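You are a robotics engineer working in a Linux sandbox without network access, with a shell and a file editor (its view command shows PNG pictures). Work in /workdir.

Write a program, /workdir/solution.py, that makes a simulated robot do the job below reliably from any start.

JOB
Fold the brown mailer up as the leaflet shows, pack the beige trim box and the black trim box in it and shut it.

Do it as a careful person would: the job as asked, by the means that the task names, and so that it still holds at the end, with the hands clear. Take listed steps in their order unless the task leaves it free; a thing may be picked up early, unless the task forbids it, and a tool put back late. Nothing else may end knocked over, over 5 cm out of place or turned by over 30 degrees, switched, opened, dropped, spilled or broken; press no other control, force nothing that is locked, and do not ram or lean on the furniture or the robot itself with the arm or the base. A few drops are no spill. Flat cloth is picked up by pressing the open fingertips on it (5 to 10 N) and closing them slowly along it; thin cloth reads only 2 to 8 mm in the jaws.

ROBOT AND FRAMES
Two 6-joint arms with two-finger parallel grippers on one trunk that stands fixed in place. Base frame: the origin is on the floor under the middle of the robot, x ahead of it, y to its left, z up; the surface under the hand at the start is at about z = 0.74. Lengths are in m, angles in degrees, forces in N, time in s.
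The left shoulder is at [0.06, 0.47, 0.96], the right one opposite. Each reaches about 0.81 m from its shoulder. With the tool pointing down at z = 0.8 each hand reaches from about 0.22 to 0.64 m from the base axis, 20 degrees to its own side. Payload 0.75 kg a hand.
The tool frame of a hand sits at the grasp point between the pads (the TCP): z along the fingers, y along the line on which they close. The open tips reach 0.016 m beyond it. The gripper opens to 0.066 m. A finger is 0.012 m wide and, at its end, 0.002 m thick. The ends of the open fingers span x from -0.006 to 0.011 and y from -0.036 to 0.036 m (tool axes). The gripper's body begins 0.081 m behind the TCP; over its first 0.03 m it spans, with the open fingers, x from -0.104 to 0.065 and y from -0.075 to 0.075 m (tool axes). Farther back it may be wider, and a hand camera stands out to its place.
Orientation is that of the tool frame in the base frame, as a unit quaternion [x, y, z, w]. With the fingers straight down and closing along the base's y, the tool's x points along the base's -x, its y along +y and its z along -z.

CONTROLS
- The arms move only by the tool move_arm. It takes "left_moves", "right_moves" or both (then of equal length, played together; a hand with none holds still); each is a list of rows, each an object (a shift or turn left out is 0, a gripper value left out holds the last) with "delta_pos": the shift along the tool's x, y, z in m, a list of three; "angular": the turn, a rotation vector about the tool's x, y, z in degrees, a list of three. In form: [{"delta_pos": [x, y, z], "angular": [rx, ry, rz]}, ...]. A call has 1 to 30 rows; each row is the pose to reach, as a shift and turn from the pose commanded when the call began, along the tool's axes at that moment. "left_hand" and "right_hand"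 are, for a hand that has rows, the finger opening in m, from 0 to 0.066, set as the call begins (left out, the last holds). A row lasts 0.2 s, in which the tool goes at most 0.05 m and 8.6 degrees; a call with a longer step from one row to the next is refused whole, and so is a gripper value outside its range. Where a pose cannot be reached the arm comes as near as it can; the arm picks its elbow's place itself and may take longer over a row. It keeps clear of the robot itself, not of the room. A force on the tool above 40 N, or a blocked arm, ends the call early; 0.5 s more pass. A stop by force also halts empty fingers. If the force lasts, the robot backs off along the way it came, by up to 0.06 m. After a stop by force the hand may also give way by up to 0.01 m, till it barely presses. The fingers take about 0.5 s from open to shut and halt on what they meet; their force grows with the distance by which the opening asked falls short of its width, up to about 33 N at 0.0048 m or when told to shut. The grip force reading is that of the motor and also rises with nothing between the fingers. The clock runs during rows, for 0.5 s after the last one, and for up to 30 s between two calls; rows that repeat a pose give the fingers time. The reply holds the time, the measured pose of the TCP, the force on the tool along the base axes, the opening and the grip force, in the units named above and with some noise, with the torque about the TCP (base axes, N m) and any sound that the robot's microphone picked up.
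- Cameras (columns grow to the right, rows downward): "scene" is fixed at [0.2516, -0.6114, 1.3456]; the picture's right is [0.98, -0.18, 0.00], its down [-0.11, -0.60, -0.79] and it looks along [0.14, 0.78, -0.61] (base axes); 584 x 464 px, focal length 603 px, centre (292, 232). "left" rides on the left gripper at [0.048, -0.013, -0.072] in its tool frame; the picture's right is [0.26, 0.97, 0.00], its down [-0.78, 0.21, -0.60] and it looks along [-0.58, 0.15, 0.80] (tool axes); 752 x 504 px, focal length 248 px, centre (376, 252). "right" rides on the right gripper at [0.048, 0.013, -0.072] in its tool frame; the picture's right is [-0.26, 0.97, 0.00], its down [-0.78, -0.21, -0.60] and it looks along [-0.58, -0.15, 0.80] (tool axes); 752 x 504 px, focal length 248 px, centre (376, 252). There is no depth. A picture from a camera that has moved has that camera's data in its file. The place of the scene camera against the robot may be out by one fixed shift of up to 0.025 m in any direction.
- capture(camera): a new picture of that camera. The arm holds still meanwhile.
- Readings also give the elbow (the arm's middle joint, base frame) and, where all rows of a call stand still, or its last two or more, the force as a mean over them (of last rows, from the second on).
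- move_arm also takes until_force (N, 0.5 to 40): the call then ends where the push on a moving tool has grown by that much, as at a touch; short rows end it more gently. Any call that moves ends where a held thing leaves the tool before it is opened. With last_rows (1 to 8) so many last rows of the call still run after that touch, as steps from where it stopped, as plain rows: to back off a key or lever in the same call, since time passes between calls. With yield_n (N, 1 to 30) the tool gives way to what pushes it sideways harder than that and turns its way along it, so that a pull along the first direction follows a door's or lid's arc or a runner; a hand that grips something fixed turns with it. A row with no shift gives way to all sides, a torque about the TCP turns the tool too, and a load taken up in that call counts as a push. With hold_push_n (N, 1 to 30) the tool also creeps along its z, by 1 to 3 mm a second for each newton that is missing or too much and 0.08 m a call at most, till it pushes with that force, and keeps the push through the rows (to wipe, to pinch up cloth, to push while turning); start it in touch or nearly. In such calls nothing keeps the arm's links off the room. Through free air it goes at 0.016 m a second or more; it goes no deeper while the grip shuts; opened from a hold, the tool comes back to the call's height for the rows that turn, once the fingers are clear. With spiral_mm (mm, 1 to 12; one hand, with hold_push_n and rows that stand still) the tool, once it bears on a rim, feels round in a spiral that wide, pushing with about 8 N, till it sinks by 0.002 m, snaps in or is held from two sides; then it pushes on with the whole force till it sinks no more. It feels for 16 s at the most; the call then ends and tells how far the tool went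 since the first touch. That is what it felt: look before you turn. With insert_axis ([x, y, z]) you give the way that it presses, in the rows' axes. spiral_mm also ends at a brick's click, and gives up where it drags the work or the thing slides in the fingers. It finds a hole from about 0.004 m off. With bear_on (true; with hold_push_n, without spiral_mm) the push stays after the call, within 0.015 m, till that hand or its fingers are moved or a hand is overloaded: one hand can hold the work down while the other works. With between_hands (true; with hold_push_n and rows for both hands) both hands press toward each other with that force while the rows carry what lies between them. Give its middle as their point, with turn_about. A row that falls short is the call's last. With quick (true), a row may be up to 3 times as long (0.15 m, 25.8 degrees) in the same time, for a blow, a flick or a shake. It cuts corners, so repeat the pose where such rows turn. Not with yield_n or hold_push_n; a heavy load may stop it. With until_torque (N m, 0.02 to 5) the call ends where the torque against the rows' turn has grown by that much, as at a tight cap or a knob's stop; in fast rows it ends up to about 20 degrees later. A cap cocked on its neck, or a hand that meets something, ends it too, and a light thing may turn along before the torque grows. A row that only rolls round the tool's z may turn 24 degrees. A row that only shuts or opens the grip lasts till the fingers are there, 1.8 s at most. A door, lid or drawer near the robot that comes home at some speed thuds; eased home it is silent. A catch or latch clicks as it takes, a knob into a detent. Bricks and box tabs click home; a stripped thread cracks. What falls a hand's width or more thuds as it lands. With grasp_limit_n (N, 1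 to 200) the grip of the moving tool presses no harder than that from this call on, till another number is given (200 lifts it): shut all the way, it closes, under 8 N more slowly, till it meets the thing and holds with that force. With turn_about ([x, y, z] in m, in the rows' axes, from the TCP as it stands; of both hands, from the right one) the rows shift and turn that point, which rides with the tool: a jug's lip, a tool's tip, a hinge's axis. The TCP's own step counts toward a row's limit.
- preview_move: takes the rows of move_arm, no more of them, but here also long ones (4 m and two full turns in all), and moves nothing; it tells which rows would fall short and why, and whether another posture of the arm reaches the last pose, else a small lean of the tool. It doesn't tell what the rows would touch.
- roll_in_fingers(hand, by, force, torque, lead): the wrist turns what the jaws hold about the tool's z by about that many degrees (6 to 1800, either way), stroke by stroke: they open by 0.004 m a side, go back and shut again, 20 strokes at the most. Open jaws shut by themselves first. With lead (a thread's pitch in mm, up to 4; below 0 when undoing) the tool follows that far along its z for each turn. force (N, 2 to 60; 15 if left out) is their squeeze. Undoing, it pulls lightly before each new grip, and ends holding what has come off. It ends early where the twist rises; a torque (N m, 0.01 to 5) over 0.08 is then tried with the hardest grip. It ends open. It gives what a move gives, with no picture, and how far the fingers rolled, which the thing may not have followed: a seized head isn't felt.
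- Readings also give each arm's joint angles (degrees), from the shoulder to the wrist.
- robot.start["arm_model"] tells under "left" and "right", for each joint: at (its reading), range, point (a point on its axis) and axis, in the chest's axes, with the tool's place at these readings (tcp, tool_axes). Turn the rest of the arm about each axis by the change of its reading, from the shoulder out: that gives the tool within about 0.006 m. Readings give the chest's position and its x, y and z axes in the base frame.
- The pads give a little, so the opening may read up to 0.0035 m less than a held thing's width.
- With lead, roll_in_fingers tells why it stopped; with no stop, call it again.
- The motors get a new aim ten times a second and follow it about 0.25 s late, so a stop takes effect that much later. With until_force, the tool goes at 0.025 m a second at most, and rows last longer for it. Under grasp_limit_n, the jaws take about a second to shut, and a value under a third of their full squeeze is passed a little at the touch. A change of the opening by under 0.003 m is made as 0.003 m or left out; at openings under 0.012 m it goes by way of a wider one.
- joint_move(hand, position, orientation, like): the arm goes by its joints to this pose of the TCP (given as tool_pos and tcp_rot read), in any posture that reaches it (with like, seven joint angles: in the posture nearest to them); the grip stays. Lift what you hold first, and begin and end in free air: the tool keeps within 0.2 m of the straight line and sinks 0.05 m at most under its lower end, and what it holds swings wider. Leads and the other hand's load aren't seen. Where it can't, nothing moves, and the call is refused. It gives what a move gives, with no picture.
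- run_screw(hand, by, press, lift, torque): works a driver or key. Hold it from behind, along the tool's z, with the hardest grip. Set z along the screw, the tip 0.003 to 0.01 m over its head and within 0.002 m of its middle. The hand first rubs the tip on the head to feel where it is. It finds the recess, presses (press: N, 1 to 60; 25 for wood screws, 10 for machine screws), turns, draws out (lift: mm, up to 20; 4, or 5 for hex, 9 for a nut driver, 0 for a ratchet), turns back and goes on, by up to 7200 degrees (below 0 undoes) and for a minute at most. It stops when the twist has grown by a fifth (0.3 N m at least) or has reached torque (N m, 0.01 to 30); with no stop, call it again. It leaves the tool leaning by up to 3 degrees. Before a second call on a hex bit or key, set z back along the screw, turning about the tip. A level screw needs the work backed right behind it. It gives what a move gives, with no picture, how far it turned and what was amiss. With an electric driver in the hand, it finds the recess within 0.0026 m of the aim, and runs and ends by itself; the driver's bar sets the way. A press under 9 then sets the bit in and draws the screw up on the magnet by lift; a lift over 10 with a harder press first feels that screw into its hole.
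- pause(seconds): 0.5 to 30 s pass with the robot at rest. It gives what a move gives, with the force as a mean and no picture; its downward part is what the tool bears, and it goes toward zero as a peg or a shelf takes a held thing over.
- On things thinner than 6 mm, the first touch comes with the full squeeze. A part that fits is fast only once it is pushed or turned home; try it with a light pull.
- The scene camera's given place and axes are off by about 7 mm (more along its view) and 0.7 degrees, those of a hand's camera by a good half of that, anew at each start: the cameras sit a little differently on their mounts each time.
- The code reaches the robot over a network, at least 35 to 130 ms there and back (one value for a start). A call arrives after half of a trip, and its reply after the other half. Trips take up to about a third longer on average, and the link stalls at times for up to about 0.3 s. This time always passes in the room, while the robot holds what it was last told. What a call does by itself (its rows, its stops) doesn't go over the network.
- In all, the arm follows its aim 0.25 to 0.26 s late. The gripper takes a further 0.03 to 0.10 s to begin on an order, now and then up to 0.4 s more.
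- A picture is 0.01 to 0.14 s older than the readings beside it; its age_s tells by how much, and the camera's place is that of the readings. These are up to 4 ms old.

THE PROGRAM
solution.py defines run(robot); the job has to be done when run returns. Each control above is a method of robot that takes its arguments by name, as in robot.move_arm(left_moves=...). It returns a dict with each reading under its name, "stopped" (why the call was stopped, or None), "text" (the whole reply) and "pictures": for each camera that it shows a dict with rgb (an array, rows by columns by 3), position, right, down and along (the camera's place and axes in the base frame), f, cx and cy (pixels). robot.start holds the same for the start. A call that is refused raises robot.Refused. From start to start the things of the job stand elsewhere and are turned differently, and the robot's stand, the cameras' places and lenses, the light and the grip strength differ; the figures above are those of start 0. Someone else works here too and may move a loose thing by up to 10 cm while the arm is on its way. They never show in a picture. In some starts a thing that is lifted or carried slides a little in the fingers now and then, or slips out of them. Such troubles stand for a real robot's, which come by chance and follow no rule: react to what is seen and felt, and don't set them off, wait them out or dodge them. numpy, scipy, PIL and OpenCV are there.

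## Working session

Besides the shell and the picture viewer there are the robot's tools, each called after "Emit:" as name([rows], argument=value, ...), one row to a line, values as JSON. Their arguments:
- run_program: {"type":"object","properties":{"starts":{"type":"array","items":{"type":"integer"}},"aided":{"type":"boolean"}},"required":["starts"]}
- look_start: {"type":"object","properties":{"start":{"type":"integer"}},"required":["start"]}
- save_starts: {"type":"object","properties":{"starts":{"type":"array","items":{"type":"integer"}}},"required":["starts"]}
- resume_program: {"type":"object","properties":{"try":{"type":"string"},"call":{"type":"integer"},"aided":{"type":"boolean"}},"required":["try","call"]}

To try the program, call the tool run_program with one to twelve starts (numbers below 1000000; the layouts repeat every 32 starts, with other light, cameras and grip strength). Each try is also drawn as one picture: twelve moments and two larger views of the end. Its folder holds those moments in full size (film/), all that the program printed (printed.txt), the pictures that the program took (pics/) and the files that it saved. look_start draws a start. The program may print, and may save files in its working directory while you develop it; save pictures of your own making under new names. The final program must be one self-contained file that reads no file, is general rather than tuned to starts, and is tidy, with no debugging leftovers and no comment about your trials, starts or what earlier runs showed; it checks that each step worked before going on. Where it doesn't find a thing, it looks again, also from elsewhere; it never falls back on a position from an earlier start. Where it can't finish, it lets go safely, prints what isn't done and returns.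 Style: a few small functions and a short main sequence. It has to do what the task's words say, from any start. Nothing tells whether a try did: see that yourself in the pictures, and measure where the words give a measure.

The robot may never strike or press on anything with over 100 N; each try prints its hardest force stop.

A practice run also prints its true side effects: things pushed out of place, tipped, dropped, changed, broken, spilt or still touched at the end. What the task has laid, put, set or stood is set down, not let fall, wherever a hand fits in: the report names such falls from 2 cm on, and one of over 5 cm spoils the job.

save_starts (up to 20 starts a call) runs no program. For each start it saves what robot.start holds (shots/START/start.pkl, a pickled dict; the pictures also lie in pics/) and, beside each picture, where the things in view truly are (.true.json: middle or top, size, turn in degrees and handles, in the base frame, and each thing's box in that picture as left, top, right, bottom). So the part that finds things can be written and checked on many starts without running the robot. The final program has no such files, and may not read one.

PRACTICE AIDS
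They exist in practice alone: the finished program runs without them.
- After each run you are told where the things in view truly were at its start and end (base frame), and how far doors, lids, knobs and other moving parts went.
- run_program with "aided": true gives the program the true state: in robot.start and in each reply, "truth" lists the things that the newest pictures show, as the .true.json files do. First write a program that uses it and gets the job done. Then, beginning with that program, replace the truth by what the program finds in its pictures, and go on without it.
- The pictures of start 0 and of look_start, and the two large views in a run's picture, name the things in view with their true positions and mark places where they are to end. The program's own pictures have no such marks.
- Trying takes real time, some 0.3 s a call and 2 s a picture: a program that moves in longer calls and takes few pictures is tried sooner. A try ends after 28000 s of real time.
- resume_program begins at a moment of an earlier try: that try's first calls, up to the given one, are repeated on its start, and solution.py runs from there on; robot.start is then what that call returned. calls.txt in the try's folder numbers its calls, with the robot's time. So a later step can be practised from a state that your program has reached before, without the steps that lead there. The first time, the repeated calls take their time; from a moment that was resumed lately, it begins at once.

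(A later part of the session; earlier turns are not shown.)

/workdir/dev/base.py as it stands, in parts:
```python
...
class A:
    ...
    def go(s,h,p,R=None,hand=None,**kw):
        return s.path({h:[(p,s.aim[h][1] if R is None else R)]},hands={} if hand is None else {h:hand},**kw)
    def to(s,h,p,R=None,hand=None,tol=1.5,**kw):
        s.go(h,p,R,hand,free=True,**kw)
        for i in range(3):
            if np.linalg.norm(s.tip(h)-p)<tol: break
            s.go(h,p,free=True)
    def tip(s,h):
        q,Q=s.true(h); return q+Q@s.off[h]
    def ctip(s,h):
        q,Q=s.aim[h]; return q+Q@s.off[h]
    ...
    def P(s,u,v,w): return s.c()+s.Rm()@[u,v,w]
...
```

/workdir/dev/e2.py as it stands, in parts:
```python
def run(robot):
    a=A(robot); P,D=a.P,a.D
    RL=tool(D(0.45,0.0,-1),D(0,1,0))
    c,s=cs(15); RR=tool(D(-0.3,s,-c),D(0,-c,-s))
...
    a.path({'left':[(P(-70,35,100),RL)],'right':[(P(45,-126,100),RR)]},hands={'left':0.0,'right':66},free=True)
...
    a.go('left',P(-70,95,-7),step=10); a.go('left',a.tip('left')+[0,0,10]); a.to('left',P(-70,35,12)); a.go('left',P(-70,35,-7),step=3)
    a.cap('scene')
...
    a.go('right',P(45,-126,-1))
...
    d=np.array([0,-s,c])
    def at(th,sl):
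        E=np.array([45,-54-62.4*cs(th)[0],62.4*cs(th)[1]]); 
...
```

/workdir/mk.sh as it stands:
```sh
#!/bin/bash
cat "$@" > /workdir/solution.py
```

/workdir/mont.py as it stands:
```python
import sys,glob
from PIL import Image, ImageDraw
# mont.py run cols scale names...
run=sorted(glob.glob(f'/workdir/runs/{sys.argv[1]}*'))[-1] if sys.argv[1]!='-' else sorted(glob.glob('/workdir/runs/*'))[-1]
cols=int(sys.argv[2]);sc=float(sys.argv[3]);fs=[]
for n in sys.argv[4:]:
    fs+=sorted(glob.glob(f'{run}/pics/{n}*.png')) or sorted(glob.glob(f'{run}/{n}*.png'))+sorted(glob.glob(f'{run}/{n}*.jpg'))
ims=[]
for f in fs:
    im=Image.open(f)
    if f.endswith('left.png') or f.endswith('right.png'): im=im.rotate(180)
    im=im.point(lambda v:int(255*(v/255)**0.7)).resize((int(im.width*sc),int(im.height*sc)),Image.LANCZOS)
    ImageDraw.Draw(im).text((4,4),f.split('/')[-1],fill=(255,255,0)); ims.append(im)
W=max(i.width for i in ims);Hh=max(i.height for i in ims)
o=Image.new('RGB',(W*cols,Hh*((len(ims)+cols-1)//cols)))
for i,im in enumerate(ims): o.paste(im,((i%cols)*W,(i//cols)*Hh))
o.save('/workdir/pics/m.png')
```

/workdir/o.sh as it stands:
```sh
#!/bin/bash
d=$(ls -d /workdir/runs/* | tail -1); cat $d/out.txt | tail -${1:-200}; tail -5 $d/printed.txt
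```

```bash
cd /workdir; ./o.sh | cut -c1-160 | sed "s/the arm would meet the robot's body/body/" | paste - - -
```

```text
sync [-0.1  0.4 -6. ] [ 0.57  0.23 -0.  ] 0.8	sync [-0.2  0.2 -2.4] [-0.23  0.34  0.  ] 1.7	 l [-384.4 -113.5  257.6] err [-0.1 -2.1 -2.4] F [2. 5. 1.] q5 83  M=350,3,741 -99 t0
 r [157.3   4.  201.5] err [ 3.1 -0.2 -8.5] F [ 7. -4. -1.] q5 72  M=350,3,741 -99 t0	 r [154.9   4.6 202. ] err [ 0.7  0.5 -8. ] F [ 0. -1. -2.] q5 72  M=350,3,741 -99 t0	0 -90 0 760 ('3', "body", 205.0)
0 -90 0 800 ('3', "body", 197.0)	0 -90 0 840 ('3', "body", 182.0)	0 -90 20 760 ('3', "body", 324.0)
0 -90 20 800 ('3', "body", 215.0)	0 -90 20 840 ('3', "body", 181.0)	0 -45 0 760 ('3', "body", 243.0)
0 -45 0 800 ('3', "body", 209.0)	0 -45 0 840 ('3', "body", 186.0)	0 -45 20 760 ('3', "body", 303.0)
0 -45 20 800 ('3', "body", 230.0)	0 -45 20 840 ('3', "body", 188.0)	0 0 0 760 ('3', "body", 254.0)
0 0 0 800 ('3', "body", 202.0)	0 0 0 840 ('3', "body", 185.0)	0 0 20 760 ('3', "body", 282.0)
0 0 20 800 ('3', "body", 217.0)	0 0 20 840 ('3', "body", 183.0)	0 45 0 760 ('3', "body", 243.0)
0 45 0 800 ('3', "body", 208.0)	0 45 0 840 ('3', "body", 189.0)	0 45 20 760 ('3', "body", 272.0)
0 45 20 800 ('3', "body", 230.0)	0 45 20 840 ('3', "body", 191.0)	0 90 0 760 ('3', "body", 234.0)
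0 90 0 800 ('3', "body", 196.0)	0 90 0 840 ('3', "body", 186.0)	0 90 20 760 ('3', "body", 267.0)
0 90 20 800 ('3', "body", 216.0)	0 90 20 840 ('3', "body", 185.0)	 r [153.1   4.9 202.4] err [-1.1  0.7 -7.6] F [-1.  1. -2.] q5 72  M=350,3,741 -99 t0
66 -90 0 760 ('3', "body", 205.0)	66 -90 0 800 ('3', "body", 197.0)	66 -90 0 840 ('3', "body", 182.0)
66 -90 20 760 ('3', "body", 324.0)	66 -90 20 800 ('3', "body", 215.0)	66 -90 20 840 ('3', "body", 181.0)
66 -45 0 760 ('3', "body", 243.0)	66 -45 0 800 ('3', "body", 233.0)	66 -45 0 840 ('3', "body", 211.0)
66 -45 20 760 ('3', "body", 303.0)	66 -45 20 800 ('3', "body", 253.0)	66 -45 20 840 ('3', "body", 219.0)
66 0 0 760 ('3', "body", 254.0)	66 0 0 800 ('3', "body", 235.0)	66 0 0 840 ('3', "body", 218.0)
66 0 20 760 ('3', "body", 282.0)	66 0 20 800 ('3', "body", 255.0)	66 0 20 840 ('3', "body", 228.0)
66 45 0 760 ('3', "body", 243.0)	66 45 0 800 ('3', "body", 232.0)	66 45 0 840 ('3', "body", 214.0)
66 45 20 760 ('3', "body", 272.0)	66 45 20 800 ('3', "body", 255.0)	66 45 20 840 ('3', "body", 222.0)
66 90 0 760 ('3', "body", 234.0)	66 90 0 800 ('3', "body", 196.0)	66 90 0 840 ('3', "body", 186.0)
66 90 20 760 ('3', "body", 267.0)	66 90 20 800 ('3', "body", 216.0)	66 90 20 840 ('3', "body", 185.0)
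 r [154.    4.4 203.7] err [-0.3  0.2 -6.3] F [-2.  1. -1.] q5 72  M=350,3,741 -99 t0	 l [-134.2    7.9   53. ] err [-4.1 -1.9 -7. ] F [-5. -7.  2.] q5 59  M=350,3,741 -99 t0	 l [-133.4    8.    53.9] err [-3.3 -1.8 -6.1] F [-0.  1. -4.] q5 59  M=350,3,741 -99 t0
 l [-129.6    9.1   58.4] err [ 0.5 -0.7 -1.6] F [-0.  1. -4.] q5 59  M=350,3,741 -99 t0	 l [-128.7   10.2   60.6] err [1.4 0.5 0.6] F [-0. -2. -3.] q5 59  M=350,3,741 -99 t0	(array([386.36, 126.72, 838.13]), array([[-0.03,  1.  , -0.02],
       [ 1.  ,  0.03, -0.05],	       [-0.05, -0.02, -1.  ]]))	hh -90 0 -60 ('3', 'the arm would meet the other arm', 148)
hh -90 0 0 ('3', 'the arm would meet the other arm', 121)	hh -90 0 60 ('3', 'the arm would meet the other arm', 113)	hh -90 15 -60 ('3', 'the arm would meet the other arm', 105)
hh -90 15 0 ('3', 'the arm would meet the other arm', 77)	hh -90 15 60 ('3', 'the arm would meet the other arm', 88)	hh -90 30 -60 ('2', 'joint 6 at its end (1 is at the shoulder)', 44)
hh -90 30 0 ('3', 'the arm would meet the other arm', 63)	hh -90 30 60 ('3', 'the arm would meet the other arm', 60)	hh 0 0 -60 ('3', 'the arm would meet the other arm', 147)
hh 0 0 0 ('3', 'the arm would meet the other arm', 135)	hh 0 0 60 ('3', 'the arm would meet the other arm', 147)	hh 0 15 -60 ('3', 'the arm would meet the other arm', 105)
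hh 0 15 0 ('3', 'the arm would meet the other arm', 118)	hh 0 15 60 ('3', 'the arm would meet the other arm', 107)	hh 0 30 -60 ('3', 'the arm would meet the other arm', 57)
hh 0 30 0 ('3', 'the arm would meet the other arm', 80)	hh 0 30 60 ('3', 'the arm would meet the other arm', 68)	hh 90 0 -60 ('3', 'the arm would meet the other arm', 148)
hh 90 0 0 ('3', 'the arm would meet the other arm', 121)	hh 90 0 60 ('3', 'the arm would meet the other arm', 113)	hh 90 15 -60 ('3', 'the arm would meet the other arm', 105)
hh 90 15 0 ('3', 'the arm would meet the other arm', 78)	hh 90 15 60 ('3', 'the arm would meet the other arm', 91)	hh 90 30 -60 ('3', 'the arm would meet the other arm', 60)
hh 90 30 0 ('3', 'the arm would meet the other arm', 64)	hh 90 30 60 ('3', 'the arm would meet the other arm', 63)	
```

```bash
cd /workdir; python3 - <<'E'
s=open('dev/e2.py').read()
s=s.replace("a.go('left',P(-70,95,-7),step=10); a.go('left',a.tip('left')+[0,0,10]);","a.go('left',a.ctip('left')+[105,15,3],step=10); a.go('left',a.tip('left')+[0,0,20]);")
s=s.replace("a.to('left',P(-70,35,40));a.to('left',P(-70,35,12)); a.go('left',P(-70,35,-7),step=3)","a.to('left',P(0,35,40));a.to('left',P(0,35,12)); a.go('left',P(0,35,-5),step=3)")
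open('dev/e2.py','w').write(s)
E
./mk.sh dev/kin0.py dev/base.py dev/e2.py
```

```text
(no output)
```

Emit:
run_program(starts=[18], aided=true)

```text
start 18: the program ran to its end; ended at 174 s after 64 calls; force stops 0; side effects: ml box is still touched; picture: runs/013_start18/film.png
truly, at the start (base frame, m): brown mailer middle [0.35, 0.003, 0.741], turned -99.0 degrees; trim box middle [0.355, -0.294, 0.75], turned -82.0 degrees; brown mailer inside top [0.354, 0.003, 0.743], turned -99.0 degrees; trim box middle [0.471, -0.305, 0.75], turned 148.0 degrees; brown mailer front wall middle [0.265, 0.017, 0.741], turned to 0.0 degrees (shut 90.0, open 0.0); brown mailer back wall middle [0.434, -0.01, 0.741], turned to -0.0 degrees (shut 90.0, open 0.0); brown mailer left outer wall middle [0.368, 0.122, 0.741], turned to -0.0 degrees (shut 90.0, open 0.0); brown mailer right outer wall middle [0.331, -0.115, 0.741], turned to -0.0 degrees (shut 90.0, open 0.0); brown mailer left front ear middle [0.283, 0.124, 0.741], turned to -0.0 degrees (shut 90.0, open 0.0); brown mailer left back ear middle [0.449, 0.098, 0.741], turned to 0.0 degrees (shut 90.0, open 0.0); brown mailer right front ear middle [0.25, -0.091, 0.741], turned to -0.0 degrees (shut 90.0, open 0.0); brown mailer right back ear middle [0.416, -0.117, 0.741], turned to 0.0 degrees (shut 90.0, open 0.0); brown mailer left wall top middle [0.373, 0.156, 0.741], turned to 0.0 degrees (shut 90.0, open 0.0); brown mailer right wall top middle [0.326, -0.15, 0.741], turned to 0.0 degrees (shut 90.0, open 0.0); brown mailer lid middle [0.517, -0.023, 0.741], turned to -0.0 degrees (shut 90.0, open 0.0); brown mailer left inner wall middle [0.379, 0.19, 0.741], turned to 0.0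 degrees (shut 90.0, open 0.0)
truly, at the end (base frame, m): brown mailer middle [0.412, 0.005, 0.741], turned -100.0 degrees; trim box middle [0.355, -0.294, 0.75], turned -82.0 degrees; brown mailer inside top [0.416, 0.005, 0.743], turned -100.0 degrees; trim box middle [0.471, -0.305, 0.75], turned 148.0 degrees; brown mailer left outer wall middle [0.433, 0.123, 0.741], turned to 0.0 degrees (shut 90.0, open 0.0); brown mailer left back ear middle [0.514, 0.097, 0.742], turned to 0.0 degrees (shut 90.0, open 0.0); brown mailer left wall top middle [0.439, 0.158, 0.741], turned to -0.0 degrees (shut 90.0, open 0.0); brown mailer back wall middle [0.496, -0.01, 0.741], turned to 0.0 degrees (shut 90.0, open 0.0); brown mailer front wall middle [0.328, 0.02, 0.742], turned to -0.0 degrees (shut 90.0, open 0.0); brown mailer right front ear middle [0.31, -0.087, 0.742], turned to 0.0 degrees (shut 90.0, open 0.0); brown mailer right outer wall middle [0.39, -0.113, 0.742], turned to -0.0 degrees (shut 90.0, open 0.0); brown mailer left inner wall middle [0.445, 0.191, 0.741], turned to 0.0 degrees (shut 90.0, open 0.0); brown mailer left front ear middle [0.348, 0.127, 0.742], turned to 0.0 degrees (shut 90.0, open 0.0); brown mailer right wall top middle [0.384, -0.147, 0.741], turned to -0.0 degrees (shut 90.0, open 0.0); brown mailer left lid wing middle [0.596, 0.074, 0.742], turned to 0.0 degrees (shut 90.0, open 0.0); brown mailer right back ear middle [0.475, -0.117, 0.742], turned to 0.0 degrees (shut 90.0, open 0.0)
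truly, parts that move: brown mailer front wall turns from 90 (shut) to 0 (open) degrees: 0 at the start, 0 to 0 on the way, -0 at the end; brown mailer back wall turns from 90 (shut) to 0 (open) degrees: -0 at the start, -0 to -0 on the way, 0 at the end; brown mailer left outer wall turns from 90 (shut) to 0 (open) degrees: -0 at the start, -0 to -0 on the way, 0 at the end; brown mailer right outer wall turns from 90 (shut) to 0 (open) degrees: -0 at the start, -0 to -0 on the way, -0 at the end; brown mailer left front ear turns from 90 (shut) to 0 (open) degrees: -0 at the start, -0 to -0 on the way, 0 at the end; brown mailer left back ear turns from 90 (shut) to 0 (open) degrees: 0 at the start, 0 to 0 on the way, 0 at the end; brown mailer right front ear turns from 90 (shut) to 0 (open) degrees: -0 at the start, -0 to -0 on the way, 0 at the end; brown mailer right back ear turns from 90 (shut) to 0 (open) degrees: 0 at the start, 0 to 0 on the way, 0 at the end
```

```bash
cd /workdir; ./o.sh | cut -c1-160 | tail -n +7; python3 mont.py - 3 0.6 0[0-9][1-9] 0[1-9]0
```

```text
 l [-0.1 33.2  9.9] err [-0.1 -1.8 -2.1] F [-2. -4. -0.] q5 46  M=350,3,741 -99 t0
 l [ 1.6 34.4 11. ] err [ 1.6 -0.6 -1. ] F [-0. -1. -2.] q5 46  M=350,3,741 -99 t0
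 l [ 4.  36.9  4.1] err [5.  2.1 9.1] F [-7. -9.  6.] q5 44  M=350,2,741 -99 t0
 l [-13.4  78.4   4.6] err [ 7.7 -3.7  6.6] F [ -6. -15.   4.] q5 62  M=405,6,741 -100 t0
 l [-15.7  78.9  17. ] err [-2.3  0.5 -7.5] F [ 1.  1. -4.] q5 64  M=405,6,741 -100 t0
 l [-67.8  33.4  10.6] err [ 2.2 -1.6 -1.4] F [ 6. 12. -5.] q5 50  M=405,6,741 -100 t0
 l [-68.4  33.6  10.9] err [ 1.6 -1.4 -1.1] F [ 6. 10. -4.] q5 50  M=405,6,741 -100 t0
 l [-69.9  32.8  10.6] err [ 0.1 -2.2 -1.4] F [ 3.  5. -5.] q5 50  M=405,6,741 -100 t0
 l [-70.2  35.1  12.6] err [-0.2  0.1  0.6] F [ 3.  6. -5.] q5 50  M=405,6,741 -100 t0
 l [-67.3  37.4   4. ] err [ 3.3  4.6 11. ] F [-3. -7.  8.] q5 48  M=407,5,742 -100 t0
  cap scene   M=407,5,741 -100 t0
 r [  43.3 -123.5   41.8] err [-1.7  2.5  1.8] F [ 8. -2.  1.] q5 27  M=407,5,741 -100 t0
 r [  43.5 -124.9   40.7] err [-0.6  1.3  0.7] F [-1. -0.  2.] q5 27  M=407,4,741 -100 t0
 r [  45.2 -126.3   37.9] err [ 1.1 -0.2 -2.1] F [-3.  0. -1.] q5 27  M=407,4,741 -100 t0
 r [  45.6 -125.6   38.7] err [ 1.6  0.6 -1.3] F [ 4. -0. -1.] q5 27  M=407,4,741 -100 t0
 r [  45.7 -125.3   13. ] err [0.7 0.7 1. ] F [-1.  1.  3.] q5 23  M=407,4,741 -100 t0
 r [  48.9 -126.5   -0.6] err [ 3.9 -0.5  0.4] F [10. -2.  9.] q5 21  M=407,4,741 -100 t0
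  cap right   M=407,4,741 -100 t0
 r [  48.1 -126.1   -0.1] err [ 3.1 -0.1  0.9] F [ 9. -1.  8.] q5 21  M=407,4,741 -100 t0
 r [  42.3 -122.1    0.4] err [-2.7 -3.1  1.4] F [ 7. -2.  2.] q5 21  M=407,4,741 -100 t0
 r [  42.6 -116.4   -0.4] err [-2.6 -6.4  0.6] F [ 7. -4.  3.] q5 21  M=408,4,741 -100 t0
 r [  41.2 -116.7    1.9] err [-1.1 -4.  -3. ] F [-2. -1. -5.] q5 22  M=409,3,741 -99 t0
 r [  45.5 -113.5    6.6] err [ 0.5 -3.4 -3.3] F [-8.  2. -6.] q5 22  M=409,3,741 -99 t0
 r [  46.  -110.7   15.9] err [ 1.  -3.2 -3.6] F [-4.  1. -4.] q5 24  M=409,3,741 -99 t0
  cap right   M=409,3,741 -99 t0
 r [  45.9 -110.    17.6] err [ 0.9 -1.  -3. ] F [-6.  3. -4.] q5 24  M=409,3,741 -99 t0
 r [  45.2 -108.4   18.7] err [ 0.2 -3.5 -0.9] F [ 6. -2.  1.] q5 24  M=409,3,741 -99 t0
to 30 r [  44.2 -108.    19.3] err [-0.8 -3.  -0.3] F [ 4. -1.  2.] q5 24  M=409,3,741 -99 t0
back 0 r [  47.1 -110.8    1.8] err [-2.2  3.4 13.4] F [14. -3. 24.] q5 20  M=411,5,742 -100 t0
pause 3 [-67.8  37.6   3.9] [  40.7 -110.9    2.3]  M=411,5,742 -100 t0
to 45 r [ 45.8 -98.8  28.9] err [ 0.8 -3.8 -3.7] F [ 0. -1. -5.] q5 26  M=411,5,741 -100 t0
back 0 r [  40.7 -110.4    2.5] err [-4.3  2.9 14.1] F [ 9. -2. 20.] q5 20  M=411,5,742 -100 t0
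pause 3 [-67.7  38.    4. ] [  36.3 -111.3    1.9]  M=411,5,742 -100 t0
to 60 r [ 45.8 -86.1  38.3] err [ 0.8 -4.  -4.2] F [-0. -1. -6.] q5 28  M=411,5,741 -100 t0
back 0 r [  41.5 -109.8    2.5] err [-3.5  3.5 14.1] F [12. -2. 22.] q5 20  M=411,5,742 -100 t0
pause 3 [-68.4  37.6   4. ] [  41.7 -110.7    1.8]  M=412,5,742 -100 t0
to 75 r [ 45.2 -71.6  45.8] err [ 0.2 -4.5 -2.9] F [ 3. -1. -2.] q5 29  M=412,5,741 -100 t0
back 10 r [  43.  -111.3    2.6] err [-2.   1.   3.4] F [ 3. -1.  7.] q5 22  M=412,5,741 -100 t0
pause 3 [-68.4  37.2   3.9] [  43.  -111.2    2.1]  M=412,5,741 -100 t0
to 90 r [ 43.4 -59.   50.7] err [-1.6 -5.   0.3] F [ 8. -3.  1.] q5 30  M=412,5,741 -100 t0
back 25 r [  44.9 -107.1   14.6] err [-0.1  0.3 -0.2] F [0. 1. 3.] q5 24  M=412,5,741 -100 t0
pause 3 [-68.2  37.2   4. ] [  44.9 -108.    14.2]  M=412,5,741 -100 t0
  cap right   M=412,5,741 -100 t0
to 105 r [ 44.2 -46.3  48.7] err [-0.8 -5.3 -0. ] F [ 8. -4.  2.] q5 30  M=412,5,741 -100 t0
back 40 r [ 44.5 -97.9  28.6] err [-0.5  0.7  0.1] F [-2.  0.  4.] q5 25  M=412,5,741 -100 t0
pause 3 [-68.4  37.2   3.9] [ 44.5 -99.   28.2]  M=412,5,741 -100 t0
to 120 r [ 43.9 -33.7  44.4] err [-1.1 -4.9  0.7] F [ 8. -4.  2.] q5 30  M=412,5,741 -100 t0
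back 55 r [ 44.8 -87.2  37. ] err [-0.2 -0.5 -2.5] F [-6.  2. -1.] q5 27  M=412,5,741 -100 t0
pause 3 [-68.4  37.2   3.9] [ 45.6 -87.3  36.5]  M=412,5,741 -100 t0
to 135 r [ 42.  -23.3  36.5] err [-3.  -5.   0.9] F [ 7. -4.  3.] q5 29  M=412,5,741 -100 t0
back 70 r [ 45.9 -73.4  43.5] err [ 0.9 -1.2 -3.5] F [-9.  5. -4.] q5 29  M=412,5,741 -100 t0
pause 3 [-68.4  37.2   3.9] [ 45.6 -73.1  44.5]  M=412,5,741 -100 t0
to 150 r [ 43.  -14.3  26.3] err [-2.  -3.9  1.1] F [ 8. -4.  2.] q5 29  M=412,5,741 -100 t0
back 85 r [ 45.2 -59.9  46.3] err [ 0.2 -1.5 -3.9] F [-10.   4.  -4.] q5 29  M=412,5,741 -100 t0
pause 3 [-68.4  37.2   3.9] [ 45.1 -60.9  46.7]  M=412,5,741 -100 t0
  cap right   M=412,5,741 -100 t0
pause 10 [-68.4  37.2   3.9] [ 45.  -60.6  48.9]  M=412,5,741 -100 t0
pause 30 [-68.4  37.2   3.9] [ 44.1 -61.3  51.2]  M=412,5,741 -100 t0
  cap scene   M=412,5,741 -100 t0
```

```bash
cd /workdir; ls; ls dev runs; cat dev/base.py; cat dev/kin0.py
```

```text
cal006.pkl
dev
geo.py
lay.py
mk.sh
mont.py
o.sh
pics
rect.py
runs
shots
solution.py
start0
t1.py
t2.py
t3.py
t4.py
t5.py
t6.py
dev:
base.py
e1.py
e2.py
e3.py
e4.py
kin0.py
trk0.py

runs:
003_start6
004_start18
005_start18
006_start18
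007_start18
008_start18
009_start18
010_start18
011_start18
012_start18
013_start18
import numpy as np, pickle, cv2
np.set_printoptions(suppress=True,precision=2,linewidth=200)
H=('left','right')
_f=open('out.txt','w')
def log(*a): print(*a,file=_f,flush=True)
def pose(r,h): return np.array(r[h+'_tool_pos'])*1000, Rot.from_quat(r[h+'_tcp_rot']).as_matrix()
def tool(z,y):
    z=np.array(z,float);z/=np.linalg.norm(z);y=np.array(y,float);y=y-z*(y@z);y/=np.linalg.norm(y)
    return np.c_[np.cross(y,z),y,z]
def cs(a): return np.cos(np.radians(a)),np.sin(np.radians(a))
def rv(R): return Rot.from_matrix(R).as_rotvec(degrees=True)
def vr(v): return Rot.from_rotvec(v,degrees=True).as_matrix()
TIP=np.array([2.5,0,16])
BAND=np.array([.08,.52,.38,.15,.2,.3]); DBG=0
OFF={'left':np.array([1.87,0.27,0.16,-3.36,-1.91,1.22]),'right':np.array([-2.45,0.58,-1.35,4.23,3.96,-1.21])}
class A:
    def __init__(s,robot):
        s.robot=robot; s.r=robot.start; s.log=[]; s.moves=[]
        s.cmd={h:pose(s.r,h) for h in H}; s.off={h:TIP for h in H}
        s.aim={h:s.true(h) for h in H}; s.dir={h:np.zeros(6) for h in H}; s.q={h:jq(s.r,h) for h in H}
        s.T={}; s.upd(s.r); s.ff=1; s.bias={h:np.zeros(6) for h in H}
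    def sync(s):
        for h in H:
            s.r=s.robot.joint_move(hand=h,position=s.r[h+'_tool_pos'],orientation=s.r[h+'_tcp_rot'],like=s.r[h+'_joint angles']) if not setattr(s,'tmp',pose(s.r,h)) else 0
            s.cmd[h]=s.tmp; log('sync',pose(s.r,h)[0]-s.tmp[0],rv(pose(s.r,h)[1]@s.tmp[1].T),s.r['t'])
    def true(s,h): return fk(h,jq(s.r,h)+OFF[h])
    def upd(s,r):
        s.now={}
        for t in r.get('truth',[]):
            s.T[t['name']]=t; s.now[t['name']]=t
    def ang(s):
        m=s.T['brown mailer']
        return ' '.join(f"{''.join(w[0] for w in k.split()[2:]) if k.split()[-1]!='wing' else k.split()[2][0]+'W'}={t['now']:.1f}" for k,t in sorted(s.now.items()) if 'now' in t and abs(t['now'])>0.25)+' M=%d,%d,%d %d t%d'%(*np.round(np.array(m['centre'])*1000),m['yaw'],m['tilt'])
    def cap(s,c,tag=''):
        r=s.robot.capture(camera=c); s.upd(r); s.log.append(dict(tag=tag,cam=c,pic=r['pictures'][c],r={k:v for k,v in s.r.items() if k!='pictures'},truth=r.get('truth')))
        log('  cap',c,tag,s.ang()); return r['pictures'][c]
    def save(s): pickle.dump((s.log,s.moves),open('log.pkl','wb'))
    def pause(s,t):
        s.r=s.robot.pause(seconds=t); s.upd(s.r); log('pause',t,s.loc(s.tip('left')),s.loc(s.tip('right')),s.ang())
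    def path(s,paths,step=30,astep=6,hands={},tag='',free=False,**kw):
        if free:
            paths={h:v+v[-1:] for h,v in paths.items()}
            for h in paths: s.q[h]=jq(s.r,h)
        n=len(next(iter(paths.values()))); rows={h:[] for h in paths}
        prev={h:(s.ctip(h),s.aim[h][1]) for h in paths}
        for i in range(n):
            tg={h:(np.array(paths[h][i][0],float),paths[h][i][1]) for h in paths}
            k=int(max(max(1,np.ceil(np.linalg.norm(tg[h][0]-prev[h][0])/step-1e-6),np.ceil(np.linalg.norm(rv(prev[h][1].T@tg[h][1]))/astep-1e-6)) for h in paths))
            for h in paths:
                v=rv(prev[h][1].T@tg[h][1])
                for j in range(1,k+1):
                    R=prev[h][1]@vr(v*j/k); p=prev[h][0]+(tg[h][0]-prev[h][0])*j/k-R@s.off[h]
                    qs=[ik(h,p,R,f) for f in (0,1)]
                    if qs[0] is None: log('UNREACH',h,p); s.save(); raise SystemExit
                    q=min(qs,key=lambda q:abs(q-OFF[h]-s.q[h]).sum())-OFF[h]
                    s.dir[h]=np.clip(s.dir[h]+(q-s.q[h])/0.15,-1,1); s.q[h]=q
                    rows[h].append((fk(h,q-s.bias[h]+s.ff*BAND*s.dir[h]),(p,R)))
            prev=tg
        N=len(next(iter(rows.values())))
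        for i in range(0,N,30):
            a={}
            for h in paths:
                p0,R0=s.cmd[h]
                a[h+'_moves']=[dict(delta_pos=list(R0.T@(p-p0)/1000),angular=list(rv(R0.T@R))) for (p,R),_ in rows[h][i:i+30]]
                if h in hands: a[h+'_hand']=hands[h]/1000
            s.r=s.robot.move_arm(**a,**kw); s.upd(s.r)
            extra=[l for l in s.r['text'].split('\n') if not any(l.startswith(p) for p in ('t:','left_','right_','chest','left joints','right joints','stops so'))]
            for h in paths:
                s.cmd[h],s.aim[h]=rows[h][i:i+30][-1]
                s.moves.append(dict(h=h,cmd=s.cmd[h],aim=s.aim[h],dir=s.dir[h],r={k:v for k,v in s.r.items() if k not in('pictures','truth')},kw=kw))
                log(tag,h[0],s.loc(s.tip(h)),'err',np.round(s.Rm().T@(s.tip(h)-s.ctip(h)),1),'F',np.round(s.Rm().T@s.r[h+'_wrist_force']),'q5',round(s.q[h][4]),*extra,s.ang())
                if 'short' in s.r['text']: log(s.q[h]); s.save(); raise SystemExit
                if s.r['stopped']: s.cmd[h]=pose(s.r,h); s.aim[h]=s.true(h); s.q[h]=jq(s.r,h)
            if s.r['stopped']: break
        if free and not s.r['stopped']:
            for h in paths:
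                s.bias[h]+=0.7*np.clip(jq(s.r,h)-s.q[h],-1,1)
                if DBG: log('    dq',jq(s.r,h)-s.q[h],'dir',s.dir[h],'bias',s.bias[h])
        return s.r
    def go(s,h,p,R=None,hand=None,**kw):
        return s.path({h:[(p,s.aim[h][1] if R is None else R)]},hands={} if hand is None else {h:hand},**kw)
    def to(s,h,p,R=None,hand=None,tol=1.5,**kw):
        s.go(h,p,R,hand,free=True,**kw)
        for i in range(3):
            if np.linalg.norm(s.tip(h)-p)<tol: break
            s.go(h,p,free=True)
    def tip(s,h):
        q,Q=s.true(h); return q+Q@s.off[h]
    def ctip(s,h):
        q,Q=s.aim[h]; return q+Q@s.off[h]
    def Rm(s): return rz(np.radians(s.T['brown mailer']['yaw']))
    def c(s): return np.r_[np.array(s.T['brown mailer']['centre'][:2])*1000,740]
    def loc(s,p): return np.round(s.Rm().T@(p-s.c()),1)
    def P(s,u,v,w): return s.c()+s.Rm()@[u,v,w]
    def D(s,u,v,w): return s.Rm()@[u,v,w]
import numpy as np
from scipy.spatial.transform import Rotation as Rot
def rx(a): c,s=np.cos(a),np.sin(a); return np.array([[1,0,0],[0,c,-s],[0,s,c]])
def ry(a): c,s=np.cos(a),np.sin(a); return np.array([[c,0,s],[0,1,0],[-s,0,c]])
def rz(a): c,s=np.cos(a),np.sin(a); return np.array([[c,-s,0],[s,c,0],[0,0,1]])
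def fk(h,q,full=False):
    s=-1 if h=='left' else 1; q=np.radians(q)
    sh=np.array([60,-470*s,960.]); R1=rz(s*q[0]); R2=R1@ry(q[1]); el=sh+R2@[59.55,0,300]
    R3=R2@ry(q[2]); wr=el+R3@[0,0,300]; R4=R3@rz(s*q[3]); R5=R4@ry(q[4]); R6=R5@rz(s*q[5]); p=wr+R6@[0,0,199.7]
    if full: return p,R6,np.array([sh,sh,el,wr,wr,wr]),np.array([[0,0,s],R1[:,1],R1[:,1],s*R3[:,2],R4[:,1],s*R5[:,2]])
    return p,R6
def ik(h,p,R,flip=False):
    s=-1 if h=='left' else 1
    w=p-199.7*R[:,2]-np.array([60,-470*s,960.]); a=np.arctan2(w[1],w[0]); r=np.hypot(w[0],w[1]); d=np.hypot(r,w[2]); L=np.hypot(59.55,300)
    if d>L+300: return None
    o=np.arctan2(59.55,300); q2=np.arctan2(r,w[2])-np.arccos((L*L+d*d-9e4)/(2*L*d))-o; q3=np.pi-np.arccos((L*L+9e4-d*d)/(600*L))+o
    M=(rz(a)@ry(q2+q3)).T@R; q5=np.arccos(np.clip(M[2,2],-1,1)); q4=np.arctan2(M[1,2],M[0,2]); q6=np.arctan2(M[2,1],-M[2,0])
    if flip: q5=-q5; q4-=np.pi*np.sign(q4); q6-=np.pi*np.sign(q6)
    return np.degrees([s*a,q2,q3,s*q4,q5,s*q6])
def jq(r,h): return np.delete(r[h+'_joint angles'],2)
```

```bash
cd /workdir; cat dev/e2.py; cat mk.sh o.sh mont.py; cat dev/trk0.py
```

```text
def run(robot):
    a=A(robot); P,D=a.P,a.D
    RL=tool(D(0.45,0.0,-1),D(0,1,0))
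    c,s=cs(15); RR=tool(D(-0.3,s,-c),D(0,-c,-s))
    a.off['right']=np.array([2.5,33,16])
    a.path({'left':[(P(-70,35,100),RL)],'right':[(P(45,-126,100),RR)]},hands={'left':0.0,'right':66},free=True)
    a.to('left',P(0,35,40));a.to('left',P(0,35,12)); a.go('left',P(0,35,-5),step=3)
    a.go('left',a.ctip('left')+[105,15,3],step=10); a.go('left',a.tip('left')+[0,0,20]); a.to('left',P(-70,35,12)); a.go('left',P(-70,35,-7),step=3)
    a.cap('scene')
    a.to('right',P(45,-126,40));a.to('right',P(45,-126,12)); a.go('right',P(45,-126,-1),step=3); a.cap('right')
    a.go('right',P(45,-126,-1))
    for v in (-119,-109): a.go('right',P(45,v,-1),step=3)
    d=np.array([0,-s,c])
    def at(th,sl):
        E=np.array([45,-54-62.4*cs(th)[0],62.4*cs(th)[1]]); 
        if th>70: return P(45,-54-(62.4-sl)*cs(th)[0],(62.4-sl)*cs(th)[1])
        return P(*(E-sl*d))
    for an in (5,10,20):
        a.go('right',P(45,-54-57*cs(an)[0],57*cs(an)[1]),step=3)
    a.cap('right')
    a.go('right',at(25,6),step=3);a.go('right',at(30,12),step=3)
    last=30
    for top in (30,45,60,75,90,105,120,135,150):
        a.path({'right':[(at(t,12),RR) for t in np.arange(last,top+1,5)]},tag=f'to {top}')
        last=max(0,top-65)
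        a.path({'right':[(at(t,12),RR) for t in np.arange(top,last-1,-5)]},tag=f'back {last}'); a.pause(3)
        if top in (90,150): a.cap('right')
    a.pause(10);a.pause(30)
    a.cap('scene')
    a.save()
#!/bin/bash
cat "$@" > /workdir/solution.py
#!/bin/bash
d=$(ls -d /workdir/runs/* | tail -1); cat $d/out.txt | tail -${1:-200}; tail -5 $d/printed.txt
import sys,glob
from PIL import Image, ImageDraw
# mont.py run cols scale names...
run=sorted(glob.glob(f'/workdir/runs/{sys.argv[1]}*'))[-1] if sys.argv[1]!='-' else sorted(glob.glob('/workdir/runs/*'))[-1]
cols=int(sys.argv[2]);sc=float(sys.argv[3]);fs=[]
for n in sys.argv[4:]:
    fs+=sorted(glob.glob(f'{run}/pics/{n}*.png')) or sorted(glob.glob(f'{run}/{n}*.png'))+sorted(glob.glob(f'{run}/{n}*.jpg'))
ims=[]
for f in fs:
    im=Image.open(f)
    if f.endswith('left.png') or f.endswith('right.png'): im=im.rotate(180)
    im=im.point(lambda v:int(255*(v/255)**0.7)).resize((int(im.width*sc),int(im.height*sc)),Image.LANCZOS)
    ImageDraw.Draw(im).text((4,4),f.split('/')[-1],fill=(255,255,0)); ims.append(im)
W=max(i.width for i in ims);Hh=max(i.height for i in ims)
o=Image.new('RGB',(W*cols,Hh*((len(ims)+cols-1)//cols)))
for i,im in enumerate(ims): o.paste(im,((i%cols)*W,(i//cols)*Hh))
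o.save('/workdir/pics/m.png')
# flat-blank camera fit (development)
import numpy as np, cv2, pickle, json
from scipy.spatial.transform import Rotation as Rot
from scipy.ndimage import map_coordinates
TH=2.6
HALF=[(0,279),(50,279),(58.5,277.3),(66,272.4),(70.8,265.3),(72.5,257),(72.5,221.7),(77,221.7),(77,215),(130,196),(130,166),(122,153),(112,140.5),(101,130),(89,122.5),(77,119),(77,117),(85,117),(85,115),(108,114),(133.5,99.5),(133.5,59),(131,57),(88,57),(88,55),(151,55),(151,51.5),(217.5,48),(217.5,39),(221,37),(221,20),(217.5,18)]
HALF+= [(u,-v) for u,v in HALF[:16:-1]]+[(85,-116.5),(9.5,-116.5),(8.2,-111.7),(4.7,-108.3),(0,-107)]
OUT=np.array(HALF+[(-u,v) for u,v in HALF[-2:0:-1]],float)  # clockwise
def samples(poly,step=4,minlen=5):
    P=[];N=[]
    for a,b in zip(poly,np.roll(poly,-1,0)):
        L=np.linalg.norm(b-a)
        if L<minlen: continue
        t=(b-a)/L; n=np.array([-t[1],t[0]]); k=max(1,int(L/step))
        for s in (np.arange(k)+.5)/k: P.append(a+(b-a)*s);N.append(n)
    return np.array(P),np.array(N)
SP,SN=samples(OUT)
ok=~((abs(SP[:,0])>86)&(abs(SP[:,0])<135)&(abs(abs(SP[:,1])-56)<2.5)); SP,SN=SP[ok],SN[ok]
def cardness(rgb):
    f=rgb.astype('f4')+4
    return cv2.GaussianBlur((f[...,0]-f[...,1]),(0,0),0.7), f
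def proj(P,R,c,pic):
    q=(P-c)@R
    return np.stack([pic['f']*q[:,0]/q[:,2]+pic['cx']-.5,pic['f']*q[:,1]/q[:,2]+pic['cy']-.5],1),q[:,2]
def cam(pic):
    R=np.c_[pic['right'],pic['down'],pic['along']]; return Rot.from_matrix(R).as_matrix(),np.array(pic['position'])*1000
def fit(pic,M,yaw,ranges=(40,25,12,6,3,2),draw=None,sig=(12,5)):
    Rm=Rot.from_euler('z',yaw,degrees=True).as_matrix(); R0,c0=cam(pic); R0=Rm.T@R0; c0=Rm.T@(c0-np.array([M[0]*1000,M[1]*1000,740]))
    R,c=R0.copy(),c0.copy(); g,f=cardness(pic['rgb']); lum=f.mean(2); ch=g/cv2.GaussianBlur(lum,(0,0),.7)
    dark=cv2.dilate((lum<0.35*np.median(lum[ch>0.12])).astype('u1'),np.ones((1,1)))
    Hh,W=lum.shape
    for rg in ranges:
      for it in range(2):
        facing=((c[:2]-SP)*SN).sum(1)>0
        P=np.c_[SP,np.where(facing,0,TH)]
        x,d=proj(P,R,c,pic); x2,_=proj(P+np.c_[-SN[:,1],SN[:,0],0*d],R,c,pic); x3,_=proj(P+np.c_[SN,0*d],R,c,pic)
        t=x2-x; n=np.c_[t[:,1],-t[:,0]]; n/=np.linalg.norm(n,axis=1)[:,None]; n*=np.sign(((x3-x)*n).sum(1))[:,None]
        s=np.arange(-rg-3,rg+3.1,0.5); X=x[:,None]+s[None,:,None]*n[:,None]
        pr=map_coordinates(g,[X[...,1],X[...,0]],order=1,mode='nearest'); dk=map_coordinates(dark,[X[...,1],X[...,0]],order=0,mode='constant',cval=1)
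        pc=map_coordinates(ch,[X[...,1],X[...,0]],order=1,mode='nearest')
        gr=pr[:,4:-8]-pr[:,8:-4]; gr=gr*((dk[:,:-12]+dk[:,12:])==0)*(pc[:,:-12]>0.08)*(pc[:,12:]<0.02); ss=s[6:-6]
        k=np.argmax(gr*np.exp(-0.5*(ss/rg)**2),1); i=np.arange(len(k)); kk=np.clip(k,1,len(ss)-2)
        a,b,cc=gr[i,kk-1],gr[i,kk],gr[i,kk+1]; sub=np.clip(0.5*(a-cc)/np.minimum(a-2*b+cc,-1e-6),-1,1)*0.5
        off=ss[kk]+sub; good=(gr[i,k]>8)&(d>20)&(x[:,0]>3)&(x[:,0]<W-3)&(x[:,1]>3)&(x[:,1]<Hh-3)
        if good.sum()<15: return None
        tgt=(x+off[:,None]*n)[good]; nn=n[good]; Pg=P[good]
        for gn in range(4):
            def res(dx):
                Rr=Rot.from_rotvec(dx[3:]).as_matrix()@R; cc=c+dx[:3]
                return ((proj(Pg,Rr,cc,pic)[0]-tgt)*nn).sum(1),np.r_[(cc-c0)/sig[0],Rot.from_matrix(Rr@R0.T).as_rotvec(degrees=True)/sig[1]]
            r,p=res(np.zeros(6)); e=np.diag([.01]*3+[1e-4]*3); J=np.array([(np.concatenate(res(v))-np.r_[r,p])/v.sum() for v in e]).T
            sc=max(0.5,rg/5); w=np.r_[1/(1+(r/sc)**2)/sc**2/4,np.ones(6)]
            Hs=J.T@(w[:,None]*J); dx=-np.linalg.solve(Hs,J.T@(w*np.r_[r,p])); R=Rot.from_rotvec(dx[3:]).as_matrix()@R; c=c+dx[:3]
    if draw:
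        im=pic['rgb'].copy(); im=cv2.resize(im,None,fx=2,fy=2)
        for q,gd in zip(x,good):
            if np.all(np.abs(q)<2000): cv2.circle(im,tuple(int(v*2+.5) for v in q),1,(255,0,0) if gd else (0,0,255),-1)
        cv2.imwrite(draw,im[...,::-1])
    return dict(R=R,c=c,R0=R0,c0=c0,Rm=Rm,n=int((abs(r)<1).sum()),rms=np.median(abs(r)),sd=np.sqrt(np.diag(np.linalg.inv(Hs))),res=r,good=good,depth=d[good])
```

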